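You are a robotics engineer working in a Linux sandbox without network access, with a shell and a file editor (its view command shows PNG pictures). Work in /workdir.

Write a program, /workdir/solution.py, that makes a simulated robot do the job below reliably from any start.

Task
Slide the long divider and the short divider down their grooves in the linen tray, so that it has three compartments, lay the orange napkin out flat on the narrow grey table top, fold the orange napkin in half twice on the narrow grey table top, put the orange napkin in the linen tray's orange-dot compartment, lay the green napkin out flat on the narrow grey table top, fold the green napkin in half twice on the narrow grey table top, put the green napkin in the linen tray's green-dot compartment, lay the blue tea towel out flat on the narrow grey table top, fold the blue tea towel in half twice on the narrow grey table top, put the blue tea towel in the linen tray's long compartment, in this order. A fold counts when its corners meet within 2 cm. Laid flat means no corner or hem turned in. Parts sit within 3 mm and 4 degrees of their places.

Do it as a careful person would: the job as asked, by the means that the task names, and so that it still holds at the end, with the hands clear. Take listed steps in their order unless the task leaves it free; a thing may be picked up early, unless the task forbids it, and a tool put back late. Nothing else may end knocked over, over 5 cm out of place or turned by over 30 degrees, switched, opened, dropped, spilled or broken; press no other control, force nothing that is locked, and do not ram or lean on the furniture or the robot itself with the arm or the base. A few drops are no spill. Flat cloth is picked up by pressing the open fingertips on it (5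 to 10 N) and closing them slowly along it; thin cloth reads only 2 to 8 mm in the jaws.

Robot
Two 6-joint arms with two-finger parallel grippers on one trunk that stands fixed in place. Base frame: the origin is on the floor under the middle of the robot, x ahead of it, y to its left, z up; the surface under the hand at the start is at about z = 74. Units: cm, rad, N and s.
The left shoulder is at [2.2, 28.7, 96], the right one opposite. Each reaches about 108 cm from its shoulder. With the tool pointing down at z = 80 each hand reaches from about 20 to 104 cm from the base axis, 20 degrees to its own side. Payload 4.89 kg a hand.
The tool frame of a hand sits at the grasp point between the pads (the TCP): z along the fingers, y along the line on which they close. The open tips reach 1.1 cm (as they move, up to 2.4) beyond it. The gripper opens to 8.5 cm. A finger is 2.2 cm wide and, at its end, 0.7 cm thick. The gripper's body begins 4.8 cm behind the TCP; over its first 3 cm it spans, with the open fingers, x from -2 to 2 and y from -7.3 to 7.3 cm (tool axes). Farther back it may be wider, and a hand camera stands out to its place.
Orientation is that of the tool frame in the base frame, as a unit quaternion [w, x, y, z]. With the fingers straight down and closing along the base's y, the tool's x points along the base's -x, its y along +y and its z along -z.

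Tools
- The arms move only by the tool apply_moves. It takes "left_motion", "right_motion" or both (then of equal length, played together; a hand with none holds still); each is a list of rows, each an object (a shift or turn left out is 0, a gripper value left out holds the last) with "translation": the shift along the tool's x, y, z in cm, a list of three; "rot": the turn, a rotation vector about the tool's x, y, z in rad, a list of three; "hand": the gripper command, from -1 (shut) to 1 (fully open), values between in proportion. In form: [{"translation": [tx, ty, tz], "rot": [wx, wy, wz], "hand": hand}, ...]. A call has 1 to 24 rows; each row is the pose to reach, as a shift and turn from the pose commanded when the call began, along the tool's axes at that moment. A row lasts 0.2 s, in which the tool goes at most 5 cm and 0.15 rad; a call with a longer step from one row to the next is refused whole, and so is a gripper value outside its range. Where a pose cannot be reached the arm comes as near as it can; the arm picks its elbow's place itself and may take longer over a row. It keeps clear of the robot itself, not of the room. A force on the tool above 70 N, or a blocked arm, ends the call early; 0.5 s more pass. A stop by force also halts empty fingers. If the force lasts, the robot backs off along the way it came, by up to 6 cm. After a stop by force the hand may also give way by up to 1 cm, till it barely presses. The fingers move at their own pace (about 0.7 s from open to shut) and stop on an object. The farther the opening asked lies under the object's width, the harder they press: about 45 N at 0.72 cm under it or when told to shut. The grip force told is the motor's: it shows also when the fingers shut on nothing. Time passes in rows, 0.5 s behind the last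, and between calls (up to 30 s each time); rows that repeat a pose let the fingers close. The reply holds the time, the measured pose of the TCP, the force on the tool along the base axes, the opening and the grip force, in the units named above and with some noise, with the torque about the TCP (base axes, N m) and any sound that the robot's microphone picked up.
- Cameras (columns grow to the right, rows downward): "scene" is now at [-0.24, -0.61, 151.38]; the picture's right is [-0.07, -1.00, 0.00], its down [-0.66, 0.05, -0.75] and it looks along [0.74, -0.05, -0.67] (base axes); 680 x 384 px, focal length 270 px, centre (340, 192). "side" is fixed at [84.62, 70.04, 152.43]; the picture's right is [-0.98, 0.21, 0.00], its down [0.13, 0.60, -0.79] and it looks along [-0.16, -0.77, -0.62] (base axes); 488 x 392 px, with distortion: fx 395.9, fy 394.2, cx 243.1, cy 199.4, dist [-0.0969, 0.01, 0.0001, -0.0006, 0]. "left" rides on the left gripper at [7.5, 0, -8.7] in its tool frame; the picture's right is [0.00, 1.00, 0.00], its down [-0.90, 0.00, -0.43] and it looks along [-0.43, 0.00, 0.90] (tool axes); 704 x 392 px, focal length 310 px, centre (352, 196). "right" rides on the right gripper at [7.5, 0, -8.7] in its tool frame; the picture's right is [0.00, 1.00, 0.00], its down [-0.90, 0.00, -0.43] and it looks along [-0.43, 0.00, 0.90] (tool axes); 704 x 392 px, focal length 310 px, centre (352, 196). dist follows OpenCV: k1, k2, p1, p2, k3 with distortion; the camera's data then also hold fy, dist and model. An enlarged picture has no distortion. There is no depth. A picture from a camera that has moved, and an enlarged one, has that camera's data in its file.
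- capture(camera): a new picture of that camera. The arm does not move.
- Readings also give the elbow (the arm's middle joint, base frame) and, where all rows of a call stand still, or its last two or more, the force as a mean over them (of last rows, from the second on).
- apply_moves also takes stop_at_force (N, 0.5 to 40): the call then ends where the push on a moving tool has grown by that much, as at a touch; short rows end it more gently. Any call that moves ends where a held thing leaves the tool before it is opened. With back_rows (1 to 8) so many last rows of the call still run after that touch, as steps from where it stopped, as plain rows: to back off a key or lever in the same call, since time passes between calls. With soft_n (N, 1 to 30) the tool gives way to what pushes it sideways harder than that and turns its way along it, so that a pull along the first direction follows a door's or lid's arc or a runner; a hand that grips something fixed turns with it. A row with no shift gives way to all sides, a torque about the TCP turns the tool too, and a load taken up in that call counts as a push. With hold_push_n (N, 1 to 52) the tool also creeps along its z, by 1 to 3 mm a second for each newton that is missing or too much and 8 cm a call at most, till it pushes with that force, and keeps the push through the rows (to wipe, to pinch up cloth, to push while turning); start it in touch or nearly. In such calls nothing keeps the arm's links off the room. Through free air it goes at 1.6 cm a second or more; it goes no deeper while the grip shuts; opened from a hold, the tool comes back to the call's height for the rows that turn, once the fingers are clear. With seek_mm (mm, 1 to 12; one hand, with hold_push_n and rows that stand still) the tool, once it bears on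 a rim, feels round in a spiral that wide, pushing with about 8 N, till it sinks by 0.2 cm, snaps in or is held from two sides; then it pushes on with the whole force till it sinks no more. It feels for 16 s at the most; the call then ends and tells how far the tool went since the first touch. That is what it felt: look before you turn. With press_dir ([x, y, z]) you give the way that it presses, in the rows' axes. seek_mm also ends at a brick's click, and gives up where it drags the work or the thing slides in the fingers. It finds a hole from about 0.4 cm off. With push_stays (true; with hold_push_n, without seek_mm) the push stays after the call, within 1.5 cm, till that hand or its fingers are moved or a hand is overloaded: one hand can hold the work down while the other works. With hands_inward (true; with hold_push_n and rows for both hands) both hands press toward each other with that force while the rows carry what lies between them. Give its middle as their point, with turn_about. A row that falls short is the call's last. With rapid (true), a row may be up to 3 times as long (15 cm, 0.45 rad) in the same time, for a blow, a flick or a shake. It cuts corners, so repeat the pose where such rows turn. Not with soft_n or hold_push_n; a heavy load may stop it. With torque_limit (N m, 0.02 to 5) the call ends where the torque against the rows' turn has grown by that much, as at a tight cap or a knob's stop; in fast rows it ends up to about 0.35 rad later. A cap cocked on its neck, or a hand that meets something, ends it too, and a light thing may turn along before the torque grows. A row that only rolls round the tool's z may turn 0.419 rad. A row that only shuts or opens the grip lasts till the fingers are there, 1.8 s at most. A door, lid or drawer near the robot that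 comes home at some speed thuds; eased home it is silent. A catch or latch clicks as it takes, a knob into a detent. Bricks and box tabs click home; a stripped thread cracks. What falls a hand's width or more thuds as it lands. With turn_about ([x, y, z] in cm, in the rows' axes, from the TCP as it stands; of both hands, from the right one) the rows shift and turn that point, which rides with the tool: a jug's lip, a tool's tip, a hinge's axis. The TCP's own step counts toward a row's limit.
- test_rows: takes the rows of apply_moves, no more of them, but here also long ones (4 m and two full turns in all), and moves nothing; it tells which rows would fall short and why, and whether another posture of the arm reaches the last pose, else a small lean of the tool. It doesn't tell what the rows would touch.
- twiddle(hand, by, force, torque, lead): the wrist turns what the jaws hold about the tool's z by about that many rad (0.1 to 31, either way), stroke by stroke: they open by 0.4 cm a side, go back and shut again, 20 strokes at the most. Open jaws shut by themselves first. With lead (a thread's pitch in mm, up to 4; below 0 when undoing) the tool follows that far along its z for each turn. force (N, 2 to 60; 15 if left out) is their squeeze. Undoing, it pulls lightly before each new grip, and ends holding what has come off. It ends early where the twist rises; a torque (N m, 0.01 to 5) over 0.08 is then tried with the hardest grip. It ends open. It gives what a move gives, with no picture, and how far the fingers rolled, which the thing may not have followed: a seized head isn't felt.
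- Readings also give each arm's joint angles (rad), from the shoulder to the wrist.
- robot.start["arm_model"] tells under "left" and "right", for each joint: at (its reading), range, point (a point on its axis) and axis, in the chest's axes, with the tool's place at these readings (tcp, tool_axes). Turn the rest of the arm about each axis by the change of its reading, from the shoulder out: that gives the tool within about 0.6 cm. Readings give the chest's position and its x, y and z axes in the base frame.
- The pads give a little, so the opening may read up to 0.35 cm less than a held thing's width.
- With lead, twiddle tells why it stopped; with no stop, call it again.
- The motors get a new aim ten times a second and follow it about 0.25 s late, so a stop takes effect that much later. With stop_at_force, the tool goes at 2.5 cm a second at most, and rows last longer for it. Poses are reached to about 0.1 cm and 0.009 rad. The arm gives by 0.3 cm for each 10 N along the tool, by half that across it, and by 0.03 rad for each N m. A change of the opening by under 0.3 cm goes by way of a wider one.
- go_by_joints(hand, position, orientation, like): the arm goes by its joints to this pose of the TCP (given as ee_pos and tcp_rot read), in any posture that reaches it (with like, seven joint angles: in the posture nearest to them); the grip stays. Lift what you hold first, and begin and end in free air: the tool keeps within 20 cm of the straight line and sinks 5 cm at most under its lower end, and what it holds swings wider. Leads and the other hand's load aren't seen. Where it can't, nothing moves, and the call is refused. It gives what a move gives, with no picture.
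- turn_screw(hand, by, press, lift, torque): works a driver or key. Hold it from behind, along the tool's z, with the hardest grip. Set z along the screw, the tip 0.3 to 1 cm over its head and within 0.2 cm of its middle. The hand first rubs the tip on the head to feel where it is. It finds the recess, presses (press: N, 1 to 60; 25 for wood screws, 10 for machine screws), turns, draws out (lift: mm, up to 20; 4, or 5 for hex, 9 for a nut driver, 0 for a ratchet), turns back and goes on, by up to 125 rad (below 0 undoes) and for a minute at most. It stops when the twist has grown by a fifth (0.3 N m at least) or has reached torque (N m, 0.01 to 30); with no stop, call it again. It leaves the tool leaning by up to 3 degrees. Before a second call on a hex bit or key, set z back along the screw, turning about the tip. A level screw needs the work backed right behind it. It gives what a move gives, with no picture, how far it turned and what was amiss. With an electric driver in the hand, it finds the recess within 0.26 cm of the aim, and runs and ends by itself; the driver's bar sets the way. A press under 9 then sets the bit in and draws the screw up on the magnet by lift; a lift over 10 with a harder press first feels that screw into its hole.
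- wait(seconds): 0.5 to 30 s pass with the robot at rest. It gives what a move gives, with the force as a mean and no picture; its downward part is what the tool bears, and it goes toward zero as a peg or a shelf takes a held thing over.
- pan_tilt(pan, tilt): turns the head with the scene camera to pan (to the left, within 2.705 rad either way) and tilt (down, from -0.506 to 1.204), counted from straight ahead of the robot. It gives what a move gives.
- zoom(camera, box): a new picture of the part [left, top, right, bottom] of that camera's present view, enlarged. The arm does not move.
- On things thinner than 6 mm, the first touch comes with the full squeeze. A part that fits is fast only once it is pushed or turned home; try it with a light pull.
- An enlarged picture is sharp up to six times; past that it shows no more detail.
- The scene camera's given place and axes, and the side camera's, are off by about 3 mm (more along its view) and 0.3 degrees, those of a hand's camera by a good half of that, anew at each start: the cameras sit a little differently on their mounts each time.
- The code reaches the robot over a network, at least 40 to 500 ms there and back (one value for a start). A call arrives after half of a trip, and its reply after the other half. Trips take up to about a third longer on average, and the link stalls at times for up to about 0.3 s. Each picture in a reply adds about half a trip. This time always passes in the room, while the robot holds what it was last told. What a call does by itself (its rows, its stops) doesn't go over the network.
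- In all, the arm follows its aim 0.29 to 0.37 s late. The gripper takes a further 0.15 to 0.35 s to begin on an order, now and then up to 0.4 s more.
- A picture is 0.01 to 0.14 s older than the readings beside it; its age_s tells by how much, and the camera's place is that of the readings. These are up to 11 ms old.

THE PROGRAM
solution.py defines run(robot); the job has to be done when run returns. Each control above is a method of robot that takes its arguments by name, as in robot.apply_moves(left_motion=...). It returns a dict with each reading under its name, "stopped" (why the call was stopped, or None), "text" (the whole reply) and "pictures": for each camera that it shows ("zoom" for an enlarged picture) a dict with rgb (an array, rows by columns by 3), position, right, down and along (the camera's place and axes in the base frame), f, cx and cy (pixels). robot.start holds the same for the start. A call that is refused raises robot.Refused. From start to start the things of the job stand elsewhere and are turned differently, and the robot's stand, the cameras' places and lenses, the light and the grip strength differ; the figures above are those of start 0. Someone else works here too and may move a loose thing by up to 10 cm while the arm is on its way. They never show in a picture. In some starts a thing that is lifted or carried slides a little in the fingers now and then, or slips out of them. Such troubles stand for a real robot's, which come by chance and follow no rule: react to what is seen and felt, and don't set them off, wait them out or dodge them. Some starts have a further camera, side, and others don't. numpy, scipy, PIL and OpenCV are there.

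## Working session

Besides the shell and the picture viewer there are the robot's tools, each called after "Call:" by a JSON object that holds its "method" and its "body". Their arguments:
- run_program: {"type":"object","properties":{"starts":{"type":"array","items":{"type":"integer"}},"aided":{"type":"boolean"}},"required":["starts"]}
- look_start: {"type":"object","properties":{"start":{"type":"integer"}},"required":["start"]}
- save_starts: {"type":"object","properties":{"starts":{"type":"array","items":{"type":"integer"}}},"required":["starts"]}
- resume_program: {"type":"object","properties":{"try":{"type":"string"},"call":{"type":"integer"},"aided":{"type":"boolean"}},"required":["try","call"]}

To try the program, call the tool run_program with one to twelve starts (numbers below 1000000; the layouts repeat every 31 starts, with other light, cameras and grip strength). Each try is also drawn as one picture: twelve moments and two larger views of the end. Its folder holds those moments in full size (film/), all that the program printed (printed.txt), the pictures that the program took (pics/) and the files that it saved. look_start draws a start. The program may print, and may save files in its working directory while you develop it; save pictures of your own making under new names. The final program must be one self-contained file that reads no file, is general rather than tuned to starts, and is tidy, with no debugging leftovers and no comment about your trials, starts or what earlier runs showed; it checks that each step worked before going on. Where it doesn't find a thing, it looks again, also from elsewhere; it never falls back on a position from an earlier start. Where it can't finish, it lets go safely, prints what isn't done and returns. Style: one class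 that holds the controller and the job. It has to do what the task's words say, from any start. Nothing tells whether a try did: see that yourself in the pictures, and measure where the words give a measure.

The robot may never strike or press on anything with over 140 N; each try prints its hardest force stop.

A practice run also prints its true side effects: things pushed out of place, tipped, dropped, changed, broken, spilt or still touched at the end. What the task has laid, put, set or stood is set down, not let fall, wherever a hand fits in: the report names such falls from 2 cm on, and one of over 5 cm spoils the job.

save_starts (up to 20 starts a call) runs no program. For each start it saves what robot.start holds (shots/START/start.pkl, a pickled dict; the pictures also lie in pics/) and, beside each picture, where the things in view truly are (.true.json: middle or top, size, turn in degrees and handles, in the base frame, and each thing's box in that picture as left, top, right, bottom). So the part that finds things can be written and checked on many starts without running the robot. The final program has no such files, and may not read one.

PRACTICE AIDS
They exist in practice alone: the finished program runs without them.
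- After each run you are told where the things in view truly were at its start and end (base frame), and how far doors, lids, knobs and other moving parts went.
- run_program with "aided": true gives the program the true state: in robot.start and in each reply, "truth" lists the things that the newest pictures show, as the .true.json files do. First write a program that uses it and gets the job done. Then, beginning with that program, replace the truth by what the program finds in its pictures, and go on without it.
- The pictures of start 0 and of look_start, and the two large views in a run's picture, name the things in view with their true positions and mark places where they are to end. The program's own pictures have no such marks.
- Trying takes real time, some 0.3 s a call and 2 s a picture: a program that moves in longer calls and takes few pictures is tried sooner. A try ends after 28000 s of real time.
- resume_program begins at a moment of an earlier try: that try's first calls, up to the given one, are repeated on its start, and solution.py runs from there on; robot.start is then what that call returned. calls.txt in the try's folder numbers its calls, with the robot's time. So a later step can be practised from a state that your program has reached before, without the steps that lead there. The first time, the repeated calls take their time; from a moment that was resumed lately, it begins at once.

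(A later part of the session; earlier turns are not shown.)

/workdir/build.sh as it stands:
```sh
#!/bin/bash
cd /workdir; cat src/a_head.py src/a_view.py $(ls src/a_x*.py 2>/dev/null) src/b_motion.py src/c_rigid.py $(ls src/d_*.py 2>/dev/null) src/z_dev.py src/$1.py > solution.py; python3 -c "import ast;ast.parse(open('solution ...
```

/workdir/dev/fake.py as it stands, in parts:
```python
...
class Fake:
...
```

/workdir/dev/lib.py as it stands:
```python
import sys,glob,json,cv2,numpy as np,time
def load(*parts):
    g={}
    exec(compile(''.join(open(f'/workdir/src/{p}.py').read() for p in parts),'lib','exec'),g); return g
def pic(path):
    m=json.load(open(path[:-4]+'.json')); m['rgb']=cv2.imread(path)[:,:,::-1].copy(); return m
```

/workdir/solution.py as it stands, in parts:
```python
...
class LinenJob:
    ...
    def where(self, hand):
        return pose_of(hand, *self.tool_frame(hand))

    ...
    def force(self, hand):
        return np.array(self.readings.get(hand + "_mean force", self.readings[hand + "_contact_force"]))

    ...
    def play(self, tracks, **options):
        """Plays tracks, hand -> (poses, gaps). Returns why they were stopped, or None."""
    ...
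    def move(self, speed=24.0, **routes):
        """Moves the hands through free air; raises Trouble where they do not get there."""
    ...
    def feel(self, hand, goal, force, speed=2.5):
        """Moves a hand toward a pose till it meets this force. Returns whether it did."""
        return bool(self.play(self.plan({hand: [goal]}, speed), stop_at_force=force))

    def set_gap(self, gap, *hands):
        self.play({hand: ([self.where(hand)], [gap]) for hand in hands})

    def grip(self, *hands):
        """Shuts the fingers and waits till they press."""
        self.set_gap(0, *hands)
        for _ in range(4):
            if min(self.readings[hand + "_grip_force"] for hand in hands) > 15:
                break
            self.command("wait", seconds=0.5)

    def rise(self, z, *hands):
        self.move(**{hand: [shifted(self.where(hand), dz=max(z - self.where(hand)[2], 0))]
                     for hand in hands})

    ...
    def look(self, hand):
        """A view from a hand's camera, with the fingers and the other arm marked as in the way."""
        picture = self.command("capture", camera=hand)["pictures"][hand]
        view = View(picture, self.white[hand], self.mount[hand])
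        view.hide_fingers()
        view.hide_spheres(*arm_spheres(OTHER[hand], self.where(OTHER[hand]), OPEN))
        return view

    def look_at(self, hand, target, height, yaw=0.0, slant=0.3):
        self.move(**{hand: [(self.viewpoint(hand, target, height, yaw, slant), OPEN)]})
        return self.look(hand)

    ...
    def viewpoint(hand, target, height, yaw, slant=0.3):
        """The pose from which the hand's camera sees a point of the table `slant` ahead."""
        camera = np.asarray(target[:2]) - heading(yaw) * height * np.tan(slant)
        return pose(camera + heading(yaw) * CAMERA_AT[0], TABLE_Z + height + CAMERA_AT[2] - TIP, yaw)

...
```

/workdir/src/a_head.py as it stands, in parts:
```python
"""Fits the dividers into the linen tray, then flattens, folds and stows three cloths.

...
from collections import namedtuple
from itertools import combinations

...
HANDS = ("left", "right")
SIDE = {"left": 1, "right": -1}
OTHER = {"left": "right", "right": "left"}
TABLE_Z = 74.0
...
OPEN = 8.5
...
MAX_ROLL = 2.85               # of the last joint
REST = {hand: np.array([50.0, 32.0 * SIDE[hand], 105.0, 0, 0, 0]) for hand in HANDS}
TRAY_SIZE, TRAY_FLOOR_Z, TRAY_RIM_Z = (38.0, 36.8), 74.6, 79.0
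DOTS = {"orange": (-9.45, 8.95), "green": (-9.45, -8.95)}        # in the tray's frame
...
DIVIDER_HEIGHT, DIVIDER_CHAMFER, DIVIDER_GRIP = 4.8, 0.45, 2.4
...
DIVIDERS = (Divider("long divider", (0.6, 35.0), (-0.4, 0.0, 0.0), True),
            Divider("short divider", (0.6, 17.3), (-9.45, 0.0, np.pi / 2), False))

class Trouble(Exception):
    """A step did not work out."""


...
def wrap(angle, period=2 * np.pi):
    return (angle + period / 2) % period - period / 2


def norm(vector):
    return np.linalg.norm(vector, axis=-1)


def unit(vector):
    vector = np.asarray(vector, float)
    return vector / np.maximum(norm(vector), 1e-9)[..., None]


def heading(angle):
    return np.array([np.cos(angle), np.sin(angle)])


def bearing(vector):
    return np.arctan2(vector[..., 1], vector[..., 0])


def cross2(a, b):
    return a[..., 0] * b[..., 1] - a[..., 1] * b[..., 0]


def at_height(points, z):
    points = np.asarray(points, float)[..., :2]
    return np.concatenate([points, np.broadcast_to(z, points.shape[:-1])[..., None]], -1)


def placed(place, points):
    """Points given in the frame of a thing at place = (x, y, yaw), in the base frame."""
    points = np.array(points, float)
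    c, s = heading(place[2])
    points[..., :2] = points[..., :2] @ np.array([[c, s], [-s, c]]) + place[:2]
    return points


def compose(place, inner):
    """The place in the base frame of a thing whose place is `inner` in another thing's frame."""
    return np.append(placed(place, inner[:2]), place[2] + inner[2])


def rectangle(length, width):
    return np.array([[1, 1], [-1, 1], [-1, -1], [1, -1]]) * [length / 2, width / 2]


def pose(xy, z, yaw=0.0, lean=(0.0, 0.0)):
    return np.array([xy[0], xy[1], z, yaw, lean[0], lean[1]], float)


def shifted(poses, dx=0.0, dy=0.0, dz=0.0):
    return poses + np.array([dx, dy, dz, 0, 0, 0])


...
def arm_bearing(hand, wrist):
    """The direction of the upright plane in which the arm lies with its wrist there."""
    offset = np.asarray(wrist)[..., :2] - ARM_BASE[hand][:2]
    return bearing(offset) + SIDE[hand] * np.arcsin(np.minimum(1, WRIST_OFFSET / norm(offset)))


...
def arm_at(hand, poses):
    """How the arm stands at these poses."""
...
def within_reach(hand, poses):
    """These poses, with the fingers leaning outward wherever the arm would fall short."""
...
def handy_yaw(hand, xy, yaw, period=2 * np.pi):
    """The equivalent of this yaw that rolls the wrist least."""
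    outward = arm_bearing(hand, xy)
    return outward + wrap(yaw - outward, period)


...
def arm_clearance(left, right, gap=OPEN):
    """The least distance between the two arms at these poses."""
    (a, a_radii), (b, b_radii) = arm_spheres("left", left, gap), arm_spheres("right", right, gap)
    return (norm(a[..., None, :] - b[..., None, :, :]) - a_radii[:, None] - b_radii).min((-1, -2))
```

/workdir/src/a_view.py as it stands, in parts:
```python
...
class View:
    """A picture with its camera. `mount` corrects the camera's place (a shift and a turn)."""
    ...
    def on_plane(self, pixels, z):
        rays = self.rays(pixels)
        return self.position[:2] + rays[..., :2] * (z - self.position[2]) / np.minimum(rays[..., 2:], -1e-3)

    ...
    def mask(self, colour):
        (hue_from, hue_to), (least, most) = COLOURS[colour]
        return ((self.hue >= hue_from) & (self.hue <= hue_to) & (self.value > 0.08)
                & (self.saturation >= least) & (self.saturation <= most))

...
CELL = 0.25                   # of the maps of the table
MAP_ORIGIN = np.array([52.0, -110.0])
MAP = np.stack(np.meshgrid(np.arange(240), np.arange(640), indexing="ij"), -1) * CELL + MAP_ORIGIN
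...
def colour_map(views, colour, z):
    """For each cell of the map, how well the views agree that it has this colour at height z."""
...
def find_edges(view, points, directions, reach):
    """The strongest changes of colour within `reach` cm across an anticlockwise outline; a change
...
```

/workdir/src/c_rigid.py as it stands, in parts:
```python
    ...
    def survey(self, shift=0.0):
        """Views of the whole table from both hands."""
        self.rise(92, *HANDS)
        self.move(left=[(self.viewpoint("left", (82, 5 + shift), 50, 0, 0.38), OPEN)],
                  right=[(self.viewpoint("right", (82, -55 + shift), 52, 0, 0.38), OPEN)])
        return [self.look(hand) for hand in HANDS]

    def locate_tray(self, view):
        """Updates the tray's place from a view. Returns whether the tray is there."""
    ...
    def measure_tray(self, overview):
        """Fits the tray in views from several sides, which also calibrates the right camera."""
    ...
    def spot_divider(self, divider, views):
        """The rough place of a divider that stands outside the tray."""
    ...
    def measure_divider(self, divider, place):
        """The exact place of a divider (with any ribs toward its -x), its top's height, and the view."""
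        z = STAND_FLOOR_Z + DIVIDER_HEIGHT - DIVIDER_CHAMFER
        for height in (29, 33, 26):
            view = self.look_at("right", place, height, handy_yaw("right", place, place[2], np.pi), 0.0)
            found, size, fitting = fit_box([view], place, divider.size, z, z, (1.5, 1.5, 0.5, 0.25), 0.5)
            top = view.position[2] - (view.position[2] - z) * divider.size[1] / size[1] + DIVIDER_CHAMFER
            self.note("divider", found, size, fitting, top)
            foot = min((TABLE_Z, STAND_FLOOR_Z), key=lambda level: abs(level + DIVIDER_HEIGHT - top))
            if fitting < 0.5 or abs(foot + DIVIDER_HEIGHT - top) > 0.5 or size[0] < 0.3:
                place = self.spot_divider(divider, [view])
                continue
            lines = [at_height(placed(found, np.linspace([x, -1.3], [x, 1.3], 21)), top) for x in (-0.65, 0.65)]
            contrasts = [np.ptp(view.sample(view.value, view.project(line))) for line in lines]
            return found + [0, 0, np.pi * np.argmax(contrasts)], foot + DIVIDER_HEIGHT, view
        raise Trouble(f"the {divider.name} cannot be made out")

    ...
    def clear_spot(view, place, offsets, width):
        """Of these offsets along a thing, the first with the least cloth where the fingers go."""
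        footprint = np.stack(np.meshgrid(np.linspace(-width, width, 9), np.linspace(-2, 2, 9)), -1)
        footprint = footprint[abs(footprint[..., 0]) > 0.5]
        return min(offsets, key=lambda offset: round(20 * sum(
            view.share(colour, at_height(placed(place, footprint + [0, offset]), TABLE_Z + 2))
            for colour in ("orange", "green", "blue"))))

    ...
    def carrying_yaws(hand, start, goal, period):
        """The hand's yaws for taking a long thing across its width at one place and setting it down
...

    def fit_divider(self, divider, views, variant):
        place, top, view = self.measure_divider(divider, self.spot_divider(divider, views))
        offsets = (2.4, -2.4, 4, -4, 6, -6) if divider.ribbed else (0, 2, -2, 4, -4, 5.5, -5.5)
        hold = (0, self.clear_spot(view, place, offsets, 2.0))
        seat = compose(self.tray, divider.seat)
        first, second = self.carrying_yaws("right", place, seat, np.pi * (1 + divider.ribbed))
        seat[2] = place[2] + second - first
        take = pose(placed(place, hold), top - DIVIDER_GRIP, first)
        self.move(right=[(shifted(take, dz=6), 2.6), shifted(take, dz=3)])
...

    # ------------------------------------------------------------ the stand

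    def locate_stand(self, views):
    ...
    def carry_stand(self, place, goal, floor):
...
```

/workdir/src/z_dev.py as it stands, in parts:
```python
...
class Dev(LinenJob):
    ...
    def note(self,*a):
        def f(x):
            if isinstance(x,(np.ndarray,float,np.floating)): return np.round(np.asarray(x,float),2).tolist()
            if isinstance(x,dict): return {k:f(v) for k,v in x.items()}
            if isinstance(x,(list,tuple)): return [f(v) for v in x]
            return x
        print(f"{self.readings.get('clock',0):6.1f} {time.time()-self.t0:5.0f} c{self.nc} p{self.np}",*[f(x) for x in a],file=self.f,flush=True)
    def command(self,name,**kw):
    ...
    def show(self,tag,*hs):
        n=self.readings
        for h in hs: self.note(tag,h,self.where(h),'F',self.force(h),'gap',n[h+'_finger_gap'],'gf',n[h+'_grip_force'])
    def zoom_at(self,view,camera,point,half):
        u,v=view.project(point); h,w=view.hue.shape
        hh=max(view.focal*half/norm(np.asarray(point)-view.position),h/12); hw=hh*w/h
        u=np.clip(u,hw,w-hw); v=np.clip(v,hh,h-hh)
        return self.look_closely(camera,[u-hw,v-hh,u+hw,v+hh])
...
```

```bash
cd /workdir && python3 - <<'E'
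s=open('src/a_head.py').read()
s=s.replace('''

class Trouble''','''Cloth = namedtuple("Cloth", "name colour size compartment")        # compartment: in the tray's frame
CLOTHS = (Cloth("orange napkin", "orange", (28.0, 28.0), DOTS["orange"]),
          Cloth("green napkin", "green", (28.0, 28.0), DOTS["green"]),
          Cloth("blue tea towel", "blue", (30.0, 42.0), (9.05, 0.0)))
TABLE_FRONT, TABLE_BACK = 61.0, 105.6


class Trouble''')
open('src/a_head.py','w').write(s)
s=open('src/c_rigid.py').read()
i=s.index('    def fit_divider'); j=s.index('    # ------------------------------------------------------------ the stand')
s=s[:i]+'''    def fit_divider(self, divider, views):
        place, top, view = self.measure_divider(divider, self.spot_divider(divider, views))
        offsets = (2.4, -2.4, 4, -4, 6, -6) if divider.ribbed else (0, 2, -2, 4, -4, 5.5, -5.5)
        hold = (0, self.clear_spot(view, place, offsets, 2.0))
        seat = compose(self.tray, divider.seat)
        first, second = self.carrying_yaws("right", place, seat, np.pi * (1 + divider.ribbed))
        seat[2] = place[2] + second - first
        take = pose(placed(place, hold), top - DIVIDER_GRIP, first)
        self.move(right=[(shifted(take, dz=6), 2.6), shifted(take, dz=3)])
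        if self.feel("right", take, 6):
            raise Trouble(f"the fingers met the {divider.name}")
        self.grip("right")
        held = self.where("right")
        along = heading(place[2] + np.pi / 2)
        hold, pitch = (0, (held[:2] - place[:2]) @ along), held[4:] @ along
        home = pose(placed(seat, hold), TRAY_FLOOR_Z + DIVIDER_HEIGHT + held[2] - top, second,
                    pitch * heading(seat[2] + np.pi / 2))
        self.move(right=[shifted(held, dz=2)], speed=8)
        self.move(right=[shifted(take, dz=13), shifted(home, dz=13), shifted(home, dz=5.0)])
        self.show("above", "right")
        for depth, speed in ((3.3, 0.7), (0.4, 1.8)):
            goal = self.where("right")
            goal[2] = home[2] + depth
            self.play(self.plan({"right": [goal]}, speed), soft_n=1)
            self.note("down", self.where("right") - home, self.force("right"))
        for _ in range(3):
            self.feel("right", shifted(self.where("right"), dz=-1.6), 12)
            self.note("home", self.where("right") - home, self.force("right"))
            if self.where("right")[2] < home[2] + 0.35:
                break
            self.play({"right": ([self.where("right")] * 6, [None] * 6)}, hold_push_n=18, seek_mm=4)
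            self.note("seek", self.where("right") - home, self.readings["text"][:300])
        self.set_gap(2.6, "right")
        self.rise(90, "right")
        view = self.look_at("right", self.tray, 48, 0, 0.36)
        self.note("tray", self.locate_tray(view), self.tray)

'''+s[j:]
s=s.replace('''            top = view.position[2] - (view''','''            found, size[1] = centre_between_ends(view, found, size[1], z)
            top = view.position[2] - (view''').replace('''if fitting < 0.5 or abs(foot + DIVIDER_HEIGHT - top) > 0.5 or size[0] < 0.3:''','''if fitting < 0.5 or not abs(foot + DIVIDER_HEIGHT - top) < 0.4 or size[0] < 0.3:''')
open('src/c_rigid.py','w').write(s)
E
cat >> src/a_view.py <<'E'


def centre_between_ends(view, place, length, z):
    """Measures both ends of a thin strip along its y. Returns its place and its length."""
    ends = []
    for side in (1, -1):
        points = at_height(placed(place, np.linspace([-0.15, length / 2], [0.15, length / 2], 5) * side), z)
        directions = at_height(np.tile(-side * heading(place[2]), (5, 1)), 0.0)
        found, pixels, _ = find_edges(view, points, directions, 1.3)
        if not found.any():
            return place, np.nan
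        ends.append(np.median((view.on_plane(pixels, z) - place[:2]) @ heading(place[2] + np.pi / 2)))
    return compose(place, (0, np.mean(ends), 0)), ends[0] - ends[1]
E
cat > src/a_xcloth.py <<'E'


# ---------------------------------------------------------------- finding cloth

Tip = namedtuple("Tip", "xy outward angles index")


def map_coordinates(points):
    return np.moveaxis((np.asarray(points)[..., :2] - MAP_ORIGIN) / CELL, -1, 0)


class Shape:
    """A cloth's outline on the table."""
    STEP = 0.25

    def __init__(self, views, colour, z=TABLE_Z + 0.3):
        self.views = views
        image = ndimage.gaussian_filter(colour_map(views, colour, z), 0.6)
        solid = (image > 0.62) & (MAP[..., 0] < TABLE_BACK + 2)
        labels, count = ndimage.label(ndimage.binary_opening(solid, np.ones((5, 5))))
        sizes = np.bincount(labels.ravel())[1:] * CELL ** 2
        if not count or sizes.max() < 45:
            raise Trouble(f"no {colour} cloth is in sight")
        core = labels == 1 + sizes.argmax()
        self.mask = ndimage.binary_fill_holes(ndimage.binary_dilation(core, iterations=12, mask=solid))
        self.area = self.mask.sum() * CELL ** 2
        self.centre = MAP[self.mask].mean(0)
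        contours = cv2.findContours(self.mask.astype(np.uint8), cv2.RETR_EXTERNAL, cv2.CHAIN_APPROX_NONE)[0]
        ring = max(contours, key=len)[:, 0, ::-1] * CELL + MAP_ORIGIN
        ring = ndimage.gaussian_filter1d(ring, 0.8, axis=0, mode="wrap")
        if cross2(ring, np.roll(ring, -1, 0)).sum() < 0:
            ring = ring[::-1]
        ring = np.vstack([ring, ring[:1]])
        run = np.concatenate([[0], np.cumsum(norm(np.diff(ring, axis=0)))])
        marks = np.arange(0, run[-1], self.STEP)
        self.outline = np.stack([np.interp(marks, run, column) for column in ring.T], -1)

    def angles(self, reach):
        """At each point of the outline, the inner angle at this scale and the outward direction."""
        steps = round(reach / self.STEP)
        ahead = unit(np.roll(self.outline, -steps, 0) - self.outline)
        behind = unit(np.roll(self.outline, steps, 0) - self.outline)
        angle = (bearing(behind) - bearing(ahead)) % (2 * np.pi)
        return angle, bearing(ahead) + angle / 2 + np.pi

    def tips(self):
        scales = [self.angles(reach) for reach in (1.0, 2.0, 4.0)]
        angle = (scales[0][0] + scales[1][0]) / 2
        lowest = ndimage.minimum_filter1d(angle, 17, mode="wrap")
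        return [Tip(self.outline[k], scales[1][1][k], [scale[0][k] for scale in scales], k)
                for k in np.flatnonzero((angle == lowest) & (angle < 2.5))]

    def covers(self, points):
        return ndimage.map_coordinates(self.mask, map_coordinates(points), order=0)

    def box(self):
        """The place and size of the smallest rectangle round the cloth, its x nearest to the base's."""
        centre, size, angle = cv2.minAreaRect(self.outline.astype(np.float32))
        quarters = round(angle / 90)
        return np.array([*centre, np.radians(angle - 90 * quarters)]), np.roll(size, quarters) + CELL

    def corners(self):
        place, size = self.box()
        return placed(place, rectangle(*size))

    def corner_gaps(self):
        return norm(self.corners()[:, None] - self.outline).min(1)
E
cat > src/d_cloth.py <<'E'

    # ------------------------------------------------------------ handling cloth

    def view_cloth(self, cloth, y):
        """The shape of a cloth that lies near this y."""
        self.rise(84, *HANDS)
        y = np.clip(y, -25, 15)
        self.move(**{hand: [(self.viewpoint(hand, (83, y + 13 * SIDE[hand]), 47, 0, 0.4), OPEN)]
                     for hand in HANDS})
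        return Shape([self.look(hand) for hand in HANDS], cloth.colour)

    def pinch(self, grasps, gap, push=6):
        """Presses the open fingers on the cloth at these poses and closes them along it."""
        self.move(**{hand: [(shifted(grasp, dz=7), gap), shifted(grasp, dz=1.0)]
                     for hand, grasp in grasps.items()})
        gaps = [gap] * 4 + list(np.linspace(gap, 0, 5)[1:])
        self.play({hand: ([self.where(hand)] * len(gaps), gaps) for hand in grasps}, hold_push_n=push)
        self.show("pinch", *grasps)
        if min(self.readings[hand + "_grip_force"] for hand in grasps) < 15:
            self.grip(*grasps)
            self.show("pinch+", *grasps)

    def move_heap(self, hand, shape, goal, floor=TABLE_Z):
        grasp = within_reach(hand, pose(shape.centre, TABLE_Z + 0.3, arm_bearing(hand, shape.centre)))
        self.move(**{hand: [(shifted(grasp, dz=10), 6), shifted(grasp, dz=2.5)]})
        self.feel(hand, grasp, 5)
        self.grip(hand)
        put = pose(goal, floor + 3, arm_bearing(hand, np.array(goal)))
        self.move(**{hand: [shifted(grasp, dz=20), shifted(put, dz=17), put]})
        self.set_gap(6, hand)
        self.rise(90, hand)

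    def route_is_safe(self, routes):
        """Whether the hands can go through these poses together."""
        fine = np.linspace(0, 1, 6)[:, None, None]
        poses = {}
        for hand, route in routes.items():
            route = np.array(route)
            poses[hand] = within_reach(hand, route[:-1] + fine * np.diff(route, axis=0))
            if abs(arm_at(hand, poses[hand]).roll).max() > MAX_ROLL:
                return False
        return arm_clearance(poses["left"], poses["right"], 4).min() > 1

    def plan_spread(self, tips, shape, cloth, y):
        """Routes from the grasps of two tips to where the cloth hangs, and the way to lay it."""
        left, right = sorted(tips, key=lambda tip: -(tip.xy @ heading(1.57)))
        chord = left.xy - right.xy
        middle, turn = (left.xy + right.xy) / 2, np.pi / 2 - bearing(chord)
        way = 1 if cross2(chord, shape.centre - middle) > 0 else -1
        spots = {hand: tip.xy - heading(tip.outward) * self.inset for hand, tip in zip(HANDS, (left, right))}
        width = norm(spots["left"] - spots["right"])
        hang = np.array([TABLE_FRONT + 4 if way > 0 else TABLE_BACK - 8, y])
        best = None
        for flips in ((0, 0), (0, 1), (1, 0), (1, 1)):
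            routes, cost = {}, 0
            for hand, tip, flip in zip(HANDS, (left, right), flips):
                slant = wrap(tip.outward - bearing(chord * SIDE[hand]))
                change = turn - way * SIDE[hand] * self.slant - slant
                first = handy_yaw(hand, spots[hand], tip.outward + np.pi / 2 + flip * np.pi)
                grasp = within_reach(hand, pose(spots[hand], TABLE_Z, first))
                if norm(grasp[4:]) > 0.45:
                    return None
                routes[hand] = [grasp, shifted(grasp, dz=10)]
                for part in (0.5, 1):
                    xy = (middle + part * (hang - middle)
                          + SIDE[hand] * heading(bearing(chord) + part * turn) * width / 2)
                    routes[hand].append(pose(xy, TABLE_Z + self.hang + 10 * (part - 1), first + part * change))
                cost += abs(first + change / 2)
            if self.route_is_safe(routes) and (best is None or cost < best[0]):
                best = (cost, routes, way)
        return best and best[1:]

    def spread(self, routes, way, cloth):
        self.pinch({hand: route[0] for hand, route in routes.items()}, self.pinch_gap)
        self.tag = "pinched"; self.peek(routes["left"][0][:3], 5, "left")
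        self.move(**{hand: route[1:] for hand, route in routes.items()})
        self.show("hang", *HANDS)
        now = {hand: self.where(hand) for hand in HANDS}
        room = (np.hypot(*cloth.size) - (now["left"][1] - now["right"][1])) / 2
        stopped = self.play(self.plan({hand: [shifted(routes[hand][-1], dy=SIDE[hand] * room)] for hand in HANDS}, self.pull_speed),
                            stop_at_force=self.pull)
        now = {hand: self.where(hand) for hand in HANDS}
        width, y = now["left"][1] - now["right"][1], (now["left"][1] + now["right"][1]) / 2
        self.note("stretched", bool(stopped), width, self.corners(cloth.name))
        self.show("taut", *HANDS)
        self.tag = "taut"; self.peek([now["left"][0], y, TABLE_Z + self.hang / 2], 24)
        length = min(cloth.size) if width > max(cloth.size) - 6 else max(cloth.size)
        start = routes["left"][-1][0]
        end = start + way * 34
        path = [(start, length + 1), (start + way * 6, length - 5), (end - way * 7, 5), (end, 0.8)]
        self.move(**{hand: [pose((x, y + SIDE[hand] * (width / 2 - 0.4)), TABLE_Z + z, routes[hand][-1][3]) for x, z in path]
                     for hand in HANDS}, speed=18)
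        self.show("laid", *HANDS)
        self.let_go(*HANDS)
        self.tag = ""

    def let_go(self, *hands):
        if self.unpinch:
            gaps = [0, 0, 0, 1, 2, 3, 4]
            self.play({hand: ([self.where(hand)] * len(gaps), gaps) for hand in hands}, hold_push_n=2)
        else:
            self.set_gap(4, *hands)

    def drag_out(self, tip, cloth, y):
        """Hangs a cloth from one tip and lays it out across the table."""
        hand = "left" if tip.xy[1] > y else "right"
        spot = tip.xy - heading(tip.outward) * self.inset
        grasp = within_reach(hand, pose(spot, TABLE_Z, handy_yaw(hand, spot, tip.outward + np.pi / 2, np.pi)))
        self.move(**{OTHER[hand]: [shifted(REST[OTHER[hand]], dy=10 * SIDE[OTHER[hand]])]})
        self.pinch({hand: grasp}, self.pinch_gap)
        length = np.hypot(*cloth.size)
        yaw = grasp[3] + wrap(np.pi - tip.outward, np.pi)
        yaw = yaw if abs(yaw - arm_bearing(hand, spot)) < 2.4 else handy_yaw(hand, spot, yaw, np.pi)
        top = pose((96, y), TABLE_Z + length, yaw)
        self.move(**{hand: [shifted(grasp, dz=18), top]})
        self.play({hand: (within_reach(hand, [shifted(top, dz=dz) for dz in (-8, -8, 0, 0) * 2 + (0,)]), [None] * 9)})
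        self.tag = "hung"; self.peek([96, y, TABLE_Z + length / 2], 26); self.tag = ""
        self.move(**{hand: [pose((90, y), TABLE_Z + length - 12, yaw), pose((70, y), TABLE_Z + 7, yaw),
                            pose((63.5, y), TABLE_Z + 0.8, yaw)]}, speed=18)
        self.let_go(hand)
E
cat >> src/z_dev.py <<'E'
def _peek(self,point,half,cam='scene'):
    if cam=='scene':
        v=View(self.robot.start['pictures']['scene'],self.white['scene'],np.zeros(6)); self.zoom_at(v,'scene',np.array(point,float),half)
    else: self.command('capture',camera=cam)
Dev.peek=_peek
E
sed -i '/^LinenJob.setup/d' src/z_dev.py
cat > src/e6.py <<'E'
ORDER=[0,1,2,3,4,8,10,13,14,16,17,9]
def fold_test(b,cloth,shape,y,v):
    place,size=shape.box(); K=shape.corners()   # far-left, near-left, near-right, far-right
    b.note('FOLD',place,size,b.corners(cloth.name))
    diag=v%2
    grasps={};routes={}
    for hand,far,near in (('left',K[0],K[1]),('right',K[3],K[2])):
        s=SIDE[hand]; ax=heading(place[2]); ay=heading(place[2]+np.pi/2)*s
        out=place[2]+s*np.pi/4*diag
        a=far-(ax*0.85+ay*0.85 if diag else ax*1.2+ay*1.5)
        e=near+ax*2.0+((a-far)@ay)*ay
        yaw=handy_yaw(hand,a,out+np.pi/2,np.pi)
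        if not diag: yaw=-s*np.pi/2+place[2]
        else: yaw=-s*np.pi/4+place[2]
        grasps[hand]=within_reach(hand,pose(a,TABLE_Z,yaw)); r=norm(a-e)/2
        routes[hand]=[pose(a+(e-a)*(1-np.cos(t))/2,TABLE_Z+0.8*r*np.sin(t)+1.2*t/np.pi,yaw-s*diag*t/2) for t in np.linspace(0,np.pi,7)[1:]]
    b.pinch(grasps,b.pinch_gap)
    b.move(speed=12,**routes); b.show('folded',*HANDS); b.note(b.corners(cloth.name))
    b.tag='fold1held'; b.peek([*place[:2],76],17); b.peek(0,0,'left')
    b.set_gap(3,*HANDS)
    b.tag='fold1'; shape=b.view_cloth(cloth,y); b.note('FOLD1',*shape.box(),b.corners(cloth.name))
    place,size=shape.box(); K=shape.corners(); ay=heading(place[2]+np.pi/2)
    a=(K[2]+K[3])/2+ay*1.4; e=(K[0]+K[1])/2-ay*2.4; r=norm(a-e)/2
    b.move(left=[shifted(REST['left'],dy=12)])
    b.pinch({'right':pose(a,TABLE_Z,place[2])},5)
    b.move(speed=12,right=[pose(a+(e-a)*(1-np.cos(t))/2,TABLE_Z+0.8*r*np.sin(t)+1.6*t/np.pi,place[2]) for t in np.linspace(0,np.pi,7)[1:]])
    b.tag='fold2held'; b.peek([*place[:2],76],17); b.note(b.corners(cloth.name))
    b.set_gap(3,'right')
    b.tag='fold2'; shape=b.view_cloth(cloth,y); b.note('FOLD2',*shape.box(),b.corners(cloth.name))
    place,size=shape.box(); K=shape.corners(); ay=heading(place[2]+np.pi/2)
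    a=(K[2]+K[3])/2+ay*1.6 if v%4<2 else place[:2]
    b.move(left=[shifted(REST['left'],dy=12)])
    b.pinch({'right':pose(a,TABLE_Z,place[2])},6)
    b.move(right=[pose(a,TABLE_Z+size[1]+4,place[2])],speed=14)
    b.tag='packet'; b.peek([*a,84],14); b.note(b.corners(cloth.name))
    d=(size[1]+2)*(v%4<2)
    b.move(right=[pose(a-ay*d*0.2,TABLE_Z+size[1]-2,place[2]),pose(a-ay*d,TABLE_Z+1.5,place[2])],speed=10)
    b.set_gap(3,'right')
    b.tag='put'; shape=b.view_cloth(cloth,y); b.note('PUT',*shape.box(),b.corners(cloth.name))
def run(robot):
    b=Dev(robot)
    n=ORDER.index(b.layout) if b.layout in ORDER else 0
    cloth=CLOTHS[n%3]; v=n//3
    b.inset=1.2; b.pinch_gap=4; b.slant=np.pi/4; b.hang=32 if n%3<2 else 42; b.pull=3; b.pull_speed=1.6; b.unpinch=v%2
    b.note('variant',cloth.name,v)
    try:
        views=b.survey()
        b.move(left=[REST['left']])
        b.measure_tray(views[1])
        for d in DIVIDERS:
            b.fit_divider(d,views)
            b.note('TRUTH',[(b.T[n]['centre'],b.T[n]['yaw'],b.T[n]['tilt']) for n in ('linen tray',d.name)])
            views=[b.look_at('right',(75,-20),45,0,0.25)]
        b.carry_stand(b.locate_stand(views),compose(b.tray,(8,0,0)),TRAY_FLOOR_Z)
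        views=b.survey()
        sh={c.colour:Shape(views,c.colour) for c in CLOTHS}
        end=sh['green'].outline[:,1].max()
        if cloth.colour!='orange':
            b.move_heap('right',sh['orange'],placed(b.tray,DOTS['orange']),TRAY_FLOOR_Z)
        if cloth.colour!='blue':
            b.move_heap('left',sh['blue'],(95,end-7)); y=end-42 if cloth.colour=='orange' else end-38
        else:
            b.move(left=[shifted(REST['left'],dy=12)])
            b.move_heap('right',sh['green'],placed(b.tray,DOTS['green']),TRAY_FLOOR_Z); y=min(0,end-30)
        at=sh[cloth.colour].centre[1]
        for it in range(6):
            b.tag='state'; shape=b.view_cloth(cloth,at); at=y; b.tag=''
            K=b.corners(cloth.name); place,size=shape.box()
            b.note('STATE',it,shape.area,size,shape.corner_gaps(),K)
            if shape.area>0.93*size.prod() and shape.corner_gaps().max()<2.2 and size.min()>24 and (size[1]>size[0]-3):
                fold_test(b,cloth,shape,y,v); break
            if it==5: break
            tips=shape.tips()
            d=norm(np.array([t.xy for t in tips])[:,None]-K[:,:2]); who=d.argmin(1); true=d.min(1)<1.6
            b.note('tips',[(t.xy,t.angles,int(w) if ok else -1) for t,w,ok in zip(tips,who,true)])
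            pairs=[]
            for i,j in combinations(range(len(tips)),2):
                dist=norm(tips[i].xy-tips[j].xy)
                sc=2*(int(true[i])+int(true[j]))-0.5*(tips[i].angles[1]+tips[j].angles[1])+dist/25
                if true[i] and true[j]:
                    if (who[i]-who[j])%2==0: continue
                    sc+=1
                elif v>=2: continue
                if dist>12: pairs.append((sc,i,j))
            for sc,i,j in sorted(pairs,reverse=True)[:8]:
                plan=b.plan_spread((tips[i],tips[j]),shape,cloth,y)
                if plan:
                    b.note('spread',i,j,int(true[i]),int(true[j]),plan[1]); b.spread(*plan,cloth); break
            else:
                i=max(range(len(tips)),key=lambda i:2*true[i]-tips[i].angles[1])
                b.note('drag',i,int(true[i])); b.drag_out(tips[i],cloth,y)
    except Exception:
        b.note(traceback.format_exc())
E
cat > /tmp/t.py <<'E'
import sys; sys.path.insert(0,'/workdir/dev')
import fake,importlib.util,os,numpy as np,glob
sp=importlib.util.spec_from_file_location('sol','/workdir/solution.py'); m=importlib.util.module_from_spec(sp); sp.loader.exec_module(m)
os.makedirs('/tmp/fake',exist_ok=True); os.chdir('/tmp/fake')
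from lib import pic
for k in (0,1,2,3):
    f=fake.Fake(k)
    P={h:pic(glob.glob(f'/workdir/runs/007_start{k}/p00{n}*.png')[0]) for h,n in (('left',1),('right',2))}
    f.start['pictures'].update(P)
    m.Dev.fit_divider=lambda *a:None; m.Dev.carry_stand=lambda *a:None; m.Dev.locate_stand=lambda *a:None; m.View.hide_spheres=lambda *a:None
    m.run(f); print(os.popen("grep -vE 'pinch|hang|taut|laid|TRUTH|tray' log.txt | cut -c1-250 | head -8; grep -A12 Traceback log.txt").read())
b=m.Dev(f); b.pinch_gap=4
sh=b.view_cloth(m.CLOTHS[1],0); sh.box=lambda:(np.array([80,-5,0.05]),np.array([28.,28]))
b.view_cloth=lambda *a:sh
for v in range(4): m.fold_test(b,m.CLOTHS[1],sh,-5,v)
E
./build.sh e6 && python3 /tmp/t.py
```

```text
   0.0     0 c0 p0 variant orange napkin 0
  36.2     1 c27 p10 STATE 0 186.69 [18.94, 14.62] [2.48, 5.77, 3.51, 2.83] [[91.8, -8.8, 74.6], [79.3, -14.9, 74.1], [78.8, -23.3, 74.8], [93.7, -21.4, 74.7]]
  36.2     1 c27 p10 tips [[[78.64, -22.85], [2.41, 2.13, 2.29], 2], [[85.06, -24.48], [2.47, 2.47, 2.34], -1], [[93.38, -21.43], [1.85, 1.63, 1.96], 3], [[83.65, -9.76], [2.28, 1.82, 1.61], -1], [[79.63, -15.19], [1.86, 1.26, 1.26], 1], [[77.07, -20
  36.2     1 c27 p10 Traceback (most recent call last):
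  File "/workdir/solution.py", line 1031, in run
    plan=b.plan_spread((tips[i],tips[j]),shape,cloth,y)
  File "/workdir/solution.py", line 842, in plan_spread
    if self.route_is_safe(routes) and (best is None or cost < best[0]):
  36.2     1 c27 p10 Traceback (most recent call last):
  File "/workdir/solution.py", line 1031, in run
    plan=b.plan_spread((tips[i],tips[j]),shape,cloth,y)
  File "/workdir/solution.py", line 842, in plan_spread
    if self.route_is_safe(routes) and (best is None or cost < best[0]):
       ~~~~~~~~~~~~~~~~~~^^^^^^^^
  File "/workdir/solution.py", line 812, in route_is_safe
    poses[hand] = within_reach(hand, route[:-1] + fine * np.diff(route, axis=0))
                  ~~~~~~~~~~~~^^^^^^^^^^^^^^^^^^^^^^^^^^^^^^^^^^^^^^^^^^^^^^^^^^
  File "/workdir/solution.py", line 153, in within_reach
    excess = np.maximum(arm_at(hand, poses).stretch - MAX_STRETCH, 0)
                        ~~~~~~^^^^^^^^^^^^^
  File "/workdir/solution.py", line 136, in arm_at

   0.0     0 c0 p0 variant green napkin 0
  52.4     1 c33 p10 STATE 0 248.25 [25.22, 15.05] [1.88, 4.36, 3.2, 5.34] [[78.6, 34.3, 74.1], [64.0, 24.1, 74.1], [72.0, 11.4, 74.1], [84.4, 20.6, 74.1]]
  52.4     1 c33 p10 tips [[[65.04, 14.59], [2.18, 1.92, 2.0], -1], [[71.8, 12.13], [1.79, 1.68, 1.55], 2], [[83.94, 21.05], [2.11, 1.99, 1.8], 3], [[83.2, 32.45], [2.49, 2.1, 1.76], -1], [[78.83, 34.19], [1.84, 1.61, 1.57], 0], [[64.38, 24.83], [2.3
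  52.4     1 c33 p10 Traceback (most recent call last):
  File "/workdir/solution.py", line 1031, in run
    plan=b.plan_spread((tips[i],tips[j]),shape,cloth,y)
  File "/workdir/solution.py", line 842, in plan_spread
    if self.route_is_safe(routes) and (best is None or cost < best[0]):
  52.4     1 c33 p10 Traceback (most recent call last):
  File "/workdir/solution.py", line 1031, in run
    plan=b.plan_spread((tips[i],tips[j]),shape,cloth,y)
  File "/workdir/solution.py", line 842, in plan_spread
    if self.route_is_safe(routes) and (best is None or cost < best[0]):
       ~~~~~~~~~~~~~~~~~~^^^^^^^^
  File "/workdir/solution.py", line 812, in route_is_safe
    poses[hand] = within_reach(hand, route[:-1] + fine * np.diff(route, axis=0))
                  ~~~~~~~~~~~~^^^^^^^^^^^^^^^^^^^^^^^^^^^^^^^^^^^^^^^^^^^^^^^^^^
  File "/workdir/solution.py", line 153, in within_reach
    excess = np.maximum(arm_at(hand, poses).stretch - MAX_STRETCH, 0)
                        ~~~~~~^^^^^^^^^^^^^
  File "/workdir/solution.py", line 136, in arm_at

   0.0     0 c0 p0 variant blue tea towel 0
  55.2     1 c34 p10 STATE 0 270.94 [24.56, 16.28] [6.65, 2.91, 3.41, 3.02] [[78.4, 12.4, 74.9], [78.5, 0.8, 77.1], [96.5, -3.5, 74.1], [93.7, 11.6, 74.8]]
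  55.2     1 c34 p10 tips [[[79.33, 0.49], [2.16, 2.28, 2.26], 1], [[81.6, -0.96], [2.48, 2.44, 2.17], -1], [[84.45, -0.95], [2.43, 2.56, 2.31], -1], [[92.36, 0.42], [2.42, 2.28, 2.61], -1], [[96.42, -2.99], [2.28, 1.94, 1.75], 2], [[101.24, 4.01], [
  55.2     1 c34 p10 Traceback (most recent call last):
  File "/workdir/solution.py", line 1031, in run
    plan=b.plan_spread((tips[i],tips[j]),shape,cloth,y)
  File "/workdir/solution.py", line 842, in plan_spread
    if self.route_is_safe(routes) and (best is None or cost < best[0]):
  55.2     1 c34 p10 Traceback (most recent call last):
  File "/workdir/solution.py", line 1031, in run
    plan=b.plan_spread((tips[i],tips[j]),shape,cloth,y)
  File "/workdir/solution.py", line 842, in plan_spread
    if self.route_is_safe(routes) and (best is None or cost < best[0]):
       ~~~~~~~~~~~~~~~~~~^^^^^^^^
  File "/workdir/solution.py", line 812, in route_is_safe
    poses[hand] = within_reach(hand, route[:-1] + fine * np.diff(route, axis=0))
                  ~~~~~~~~~~~~^^^^^^^^^^^^^^^^^^^^^^^^^^^^^^^^^^^^^^^^^^^^^^^^^^
  File "/workdir/solution.py", line 153, in within_reach
    excess = np.maximum(arm_at(hand, poses).stretch - MAX_STRETCH, 0)
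                        ~~~~~~^^^^^^^^^^^^^
  File "/workdir/solution.py", line 136, in arm_at

   0.0     0 c0 p0 variant orange napkin 1
  36.8     1 c27 p10 STATE 0 213.06 [19.34, 16.04] [3.69, 0.8, 3.59, 3.23] [[87.3, -8.7, 74.1], [74.5, -15.2, 74.3], [77.4, -25.0, 76.1], [92.3, -20.4, 75.0]]
  36.8     1 c27 p10 tips [[[73.88, -15.49], [2.12, 2.18, 2.58], 1], [[75.53, -18.57], [2.27, 2.55, 3.17], -1], [[78.23, -24.92], [2.42, 2.03, 1.62], 2], [[88.0, -24.18], [2.28, 2.19, 2.13], -1], [[87.1, -9.04], [2.01, 1.76, 1.91], 0], [[80.79, -11.7
  36.8     1 c27 p10 Traceback (most recent call last):
  File "/workdir/solution.py", line 1031, in run
    plan=b.plan_spread((tips[i],tips[j]),shape,cloth,y)
  File "/workdir/solution.py", line 842, in plan_spread
    if self.route_is_safe(routes) and (best is None or cost < best[0]):
  36.8     1 c27 p10 Traceback (most recent call last):
  File "/workdir/solution.py", line 1031, in run
    plan=b.plan_spread((tips[i],tips[j]),shape,cloth,y)
  File "/workdir/solution.py", line 842, in plan_spread
    if self.route_is_safe(routes) and (best is None or cost < best[0]):
       ~~~~~~~~~~~~~~~~~~^^^^^^^^
  File "/workdir/solution.py", line 812, in route_is_safe
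    poses[hand] = within_reach(hand, route[:-1] + fine * np.diff(route, axis=0))
                  ~~~~~~~~~~~~^^^^^^^^^^^^^^^^^^^^^^^^^^^^^^^^^^^^^^^^^^^^^^^^^^
  File "/workdir/solution.py", line 153, in within_reach
    excess = np.maximum(arm_at(hand, poses).stretch - MAX_STRETCH, 0)
                        ~~~~~~^^^^^^^^^^^^^
  File "/workdir/solution.py", line 136, in arm_at
Traceback (most recent call last):
  File "/tmp/t.py", line 13, in <module>
    sh=b.view_cloth(m.CLOTHS[1],0); sh.box=lambda:(np.array([80,-5,0.05]),np.array([28.,28]))
  File "/workdir/solution.py", line 779, in view_cloth
    self.rise(84, *HANDS)
    ~~~~~~~~~^^^^^^^^^^^^
  File "/workdir/solution.py", line 583, in rise
    self.move(**{hand: [shifted(self.where(hand), dz=max(z - self.where(hand)[2], 0))]
    ~~~~~~~~~^^^^^^^^^^^^^^^^^^^^^^^^^^^^^^^^^^^^^^^^^^^^^^^^^^^^^^^^^^^^^^^^^^^^^^^^^
  File "/workdir/solution.py", line 565, in move
    raise Trouble(f"the {hand} hand fell short")
sol.Trouble: the left hand fell short
```

```bash
cd /workdir && sed -i 's/poses\[hand\] = within_reach(hand, route\[:-1\] + fine \* np.diff(route, axis=0))/poses[hand] = within_reach(hand, (route[:-1] + fine * np.diff(route, axis=0)).reshape(-1, 6))/' src/d_cloth.py && sed -i 's/^b=m.Dev(f);/f=fake.Fake(3); f.start["pictures"].update(P); b=m.Dev(f);/; s/| head -8; grep -A12 Traceback log.txt/| grep -vE "tips|STATE|stretched"| head -4; grep -A22 Traceback log.txt | tail -4/' /tmp/t.py && ./build.sh e6 && python3 /tmp/t.py
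```

```text
  File "/tmp/t.py", line 11
    m.run(f); print(os.popen("grep -vE 'pinch|hang|taut|laid|TRUTH|tray' log.txt | cut -c1-250 | grep -vE "tips|STATE|stretched"| head -4; grep -A22 Traceback log.txt | tail -4").read())
                             ^^^^^^^^^^^^^^^^^^^^^^^^^^^^^^^^^^^^^^^^^^^^^^^^^^^^^^^^^^^^^^^^^^^^^^^^^^^^^^^^^^^^^^^^^^^^^^^^^^
SyntaxError: invalid syntax. Perhaps you forgot a comma?
```

```bash
cd /workdir && sed -i "s/\"tips|STATE|stretched\"/'tips|STATE|stretched'/" /tmp/t.py && python3 /tmp/t.py
```

```text
   0.0     0 c0 p0 variant orange napkin 0
  36.2     1 c27 p10 spread 1 3 0 0 -1
  62.6     1 c40 p14 spread 1 3 0 0 -1
  89.2     1 c53 p18 spread 1 3 0 0 -1

   0.0     0 c0 p0 variant green napkin 0
  52.4     1 c33 p10 spread 1 3 1 0 1
  76.6     1 c46 p14 spread 1 3 1 0 1
 100.8     1 c59 p18 spread 1 3 1 0 1

   0.0     0 c0 p0 variant blue tea towel 0
  55.2     1 c34 p10 spread 4 6 1 0 1
  84.6     1 c47 p14 spread 4 6 1 0 1
 114.0     1 c60 p18 spread 4 6 1 0 1

   0.0     0 c0 p0 variant orange napkin 1
  36.8     1 c27 p10 spread 2 7 1 0 -1
  63.8     1 c40 p14 spread 2 7 1 0 -1
  90.8     2 c53 p18 spread 2 7 1 0 -1
```

```bash
cd /workdir && python3 - <<'E'
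s=open('src/d_cloth.py').read()
i=s.index('    def plan_spread'); j=s.index('    def spread(')
s=s[:i]+'''    def plan_spread(self, tips, shape, cloth, y):
        """Routes from the grasps of two tips to where the cloth hangs, and the way to lay it."""
        options = []
        for left, right in (tips, tips[::-1]):
            spots = [tip.xy - heading(tip.outward) * self.inset for tip in (left, right)]
            chord, middle = spots[0] - spots[1], np.mean(spots, 0)
            turn = wrap(np.pi / 2 - bearing(chord))
            if abs(turn) > 2.1:
                continue
            way = 1 if cross2(chord, shape.centre - middle) > 0 else -1
            hang = np.array([TABLE_FRONT + 4 if way > 0 else TABLE_BACK - 8, y])
            splay = np.clip((20 - norm(chord)) / 25, 0, 0.3)
            choices = []
            for hand, tip, spot in zip(HANDS, (left, right), spots):
                side = SIDE[hand]
                change = turn - way * side * self.slant - wrap(tip.outward - bearing(chord * side))
                choices.append([])
                for flip in (-1, 1):
                    first = handy_yaw(hand, spot, tip.outward + flip * np.pi / 2)
                    grasp = within_reach(hand, pose(spot, TABLE_Z, first, -side * splay * unit(chord)))
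                    route = [grasp, shifted(grasp, dz=10)]
                    for part in (0.5, 1):
                        outward = side * heading(bearing(chord) + part * turn)
                        route.append(pose(middle + part * (hang - middle) + outward * norm(chord) / 2,
                                          TABLE_Z + self.hang + 10 * (part - 1), first + part * change,
                                          -splay * outward))
                    if norm(grasp[4:]) < 0.45:
                        choices[-1].append(route)
            for routes in product(*choices):
                cost = abs(turn) + sum(0.2 * abs(route[-1][3] + route[0][3]) + 3 * norm(route[0][4:]) for route in routes)
                options.append((cost, dict(zip(HANDS, routes)), way))
        for _, routes, way in sorted(options, key=lambda option: option[0]):
            if self.route_is_safe(routes):
                return routes, way
        return None

'''+s[j:]
s=s.replace('''        self.move(**{hand: [pose((x, y + SIDE[hand] * (width / 2 - 0.4)), TABLE_Z + z, routes[hand][-1][3]) for x, z in path]''','''        splay = np.clip((20 - width) / 25, 0, 0.3)
        self.move(**{hand: [pose((x, y + SIDE[hand] * (width / 2 - 0.4)), TABLE_Z + z, routes[hand][-1][3], (0, -SIDE[hand] * splay)) for x, z in path]''')
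open('src/d_cloth.py','w').write(s)
E
sed -i 's/from itertools import combinations/from itertools import combinations, product/' src/a_head.py; sed -i 's/reverse=True)\[:8\]/reverse=True)[:12]/' src/e6.py; ./build.sh e6 && python3 /tmp/t.py
```

```text
   0.0     0 c0 p0 variant orange napkin 0
  36.2     1 c27 p10 spread 2 3 1 0 1
  63.8     1 c40 p14 spread 2 3 1 0 1
  91.4     1 c53 p18 spread 2 3 1 0 1

   0.0     0 c0 p0 variant green napkin 0
  52.4     1 c33 p10 spread 1 5 1 1 -1
  79.6     1 c46 p14 spread 1 5 1 1 -1
 107.2     1 c59 p18 spread 1 5 1 1 -1

   0.0     0 c0 p0 variant blue tea towel 0
  55.2     1 c34 p10 spread 4 6 1 0 1
  84.6     1 c47 p14 spread 4 6 1 0 1
 114.0     1 c60 p18 spread 4 6 1 0 1

   0.0     0 c0 p0 variant orange napkin 1
  36.8     1 c27 p10 spread 0 4 1 1 -1
  65.4     1 c40 p14 spread 0 4 1 1 -1
  94.0     1 c53 p18 spread 0 4 1 1 -1
```

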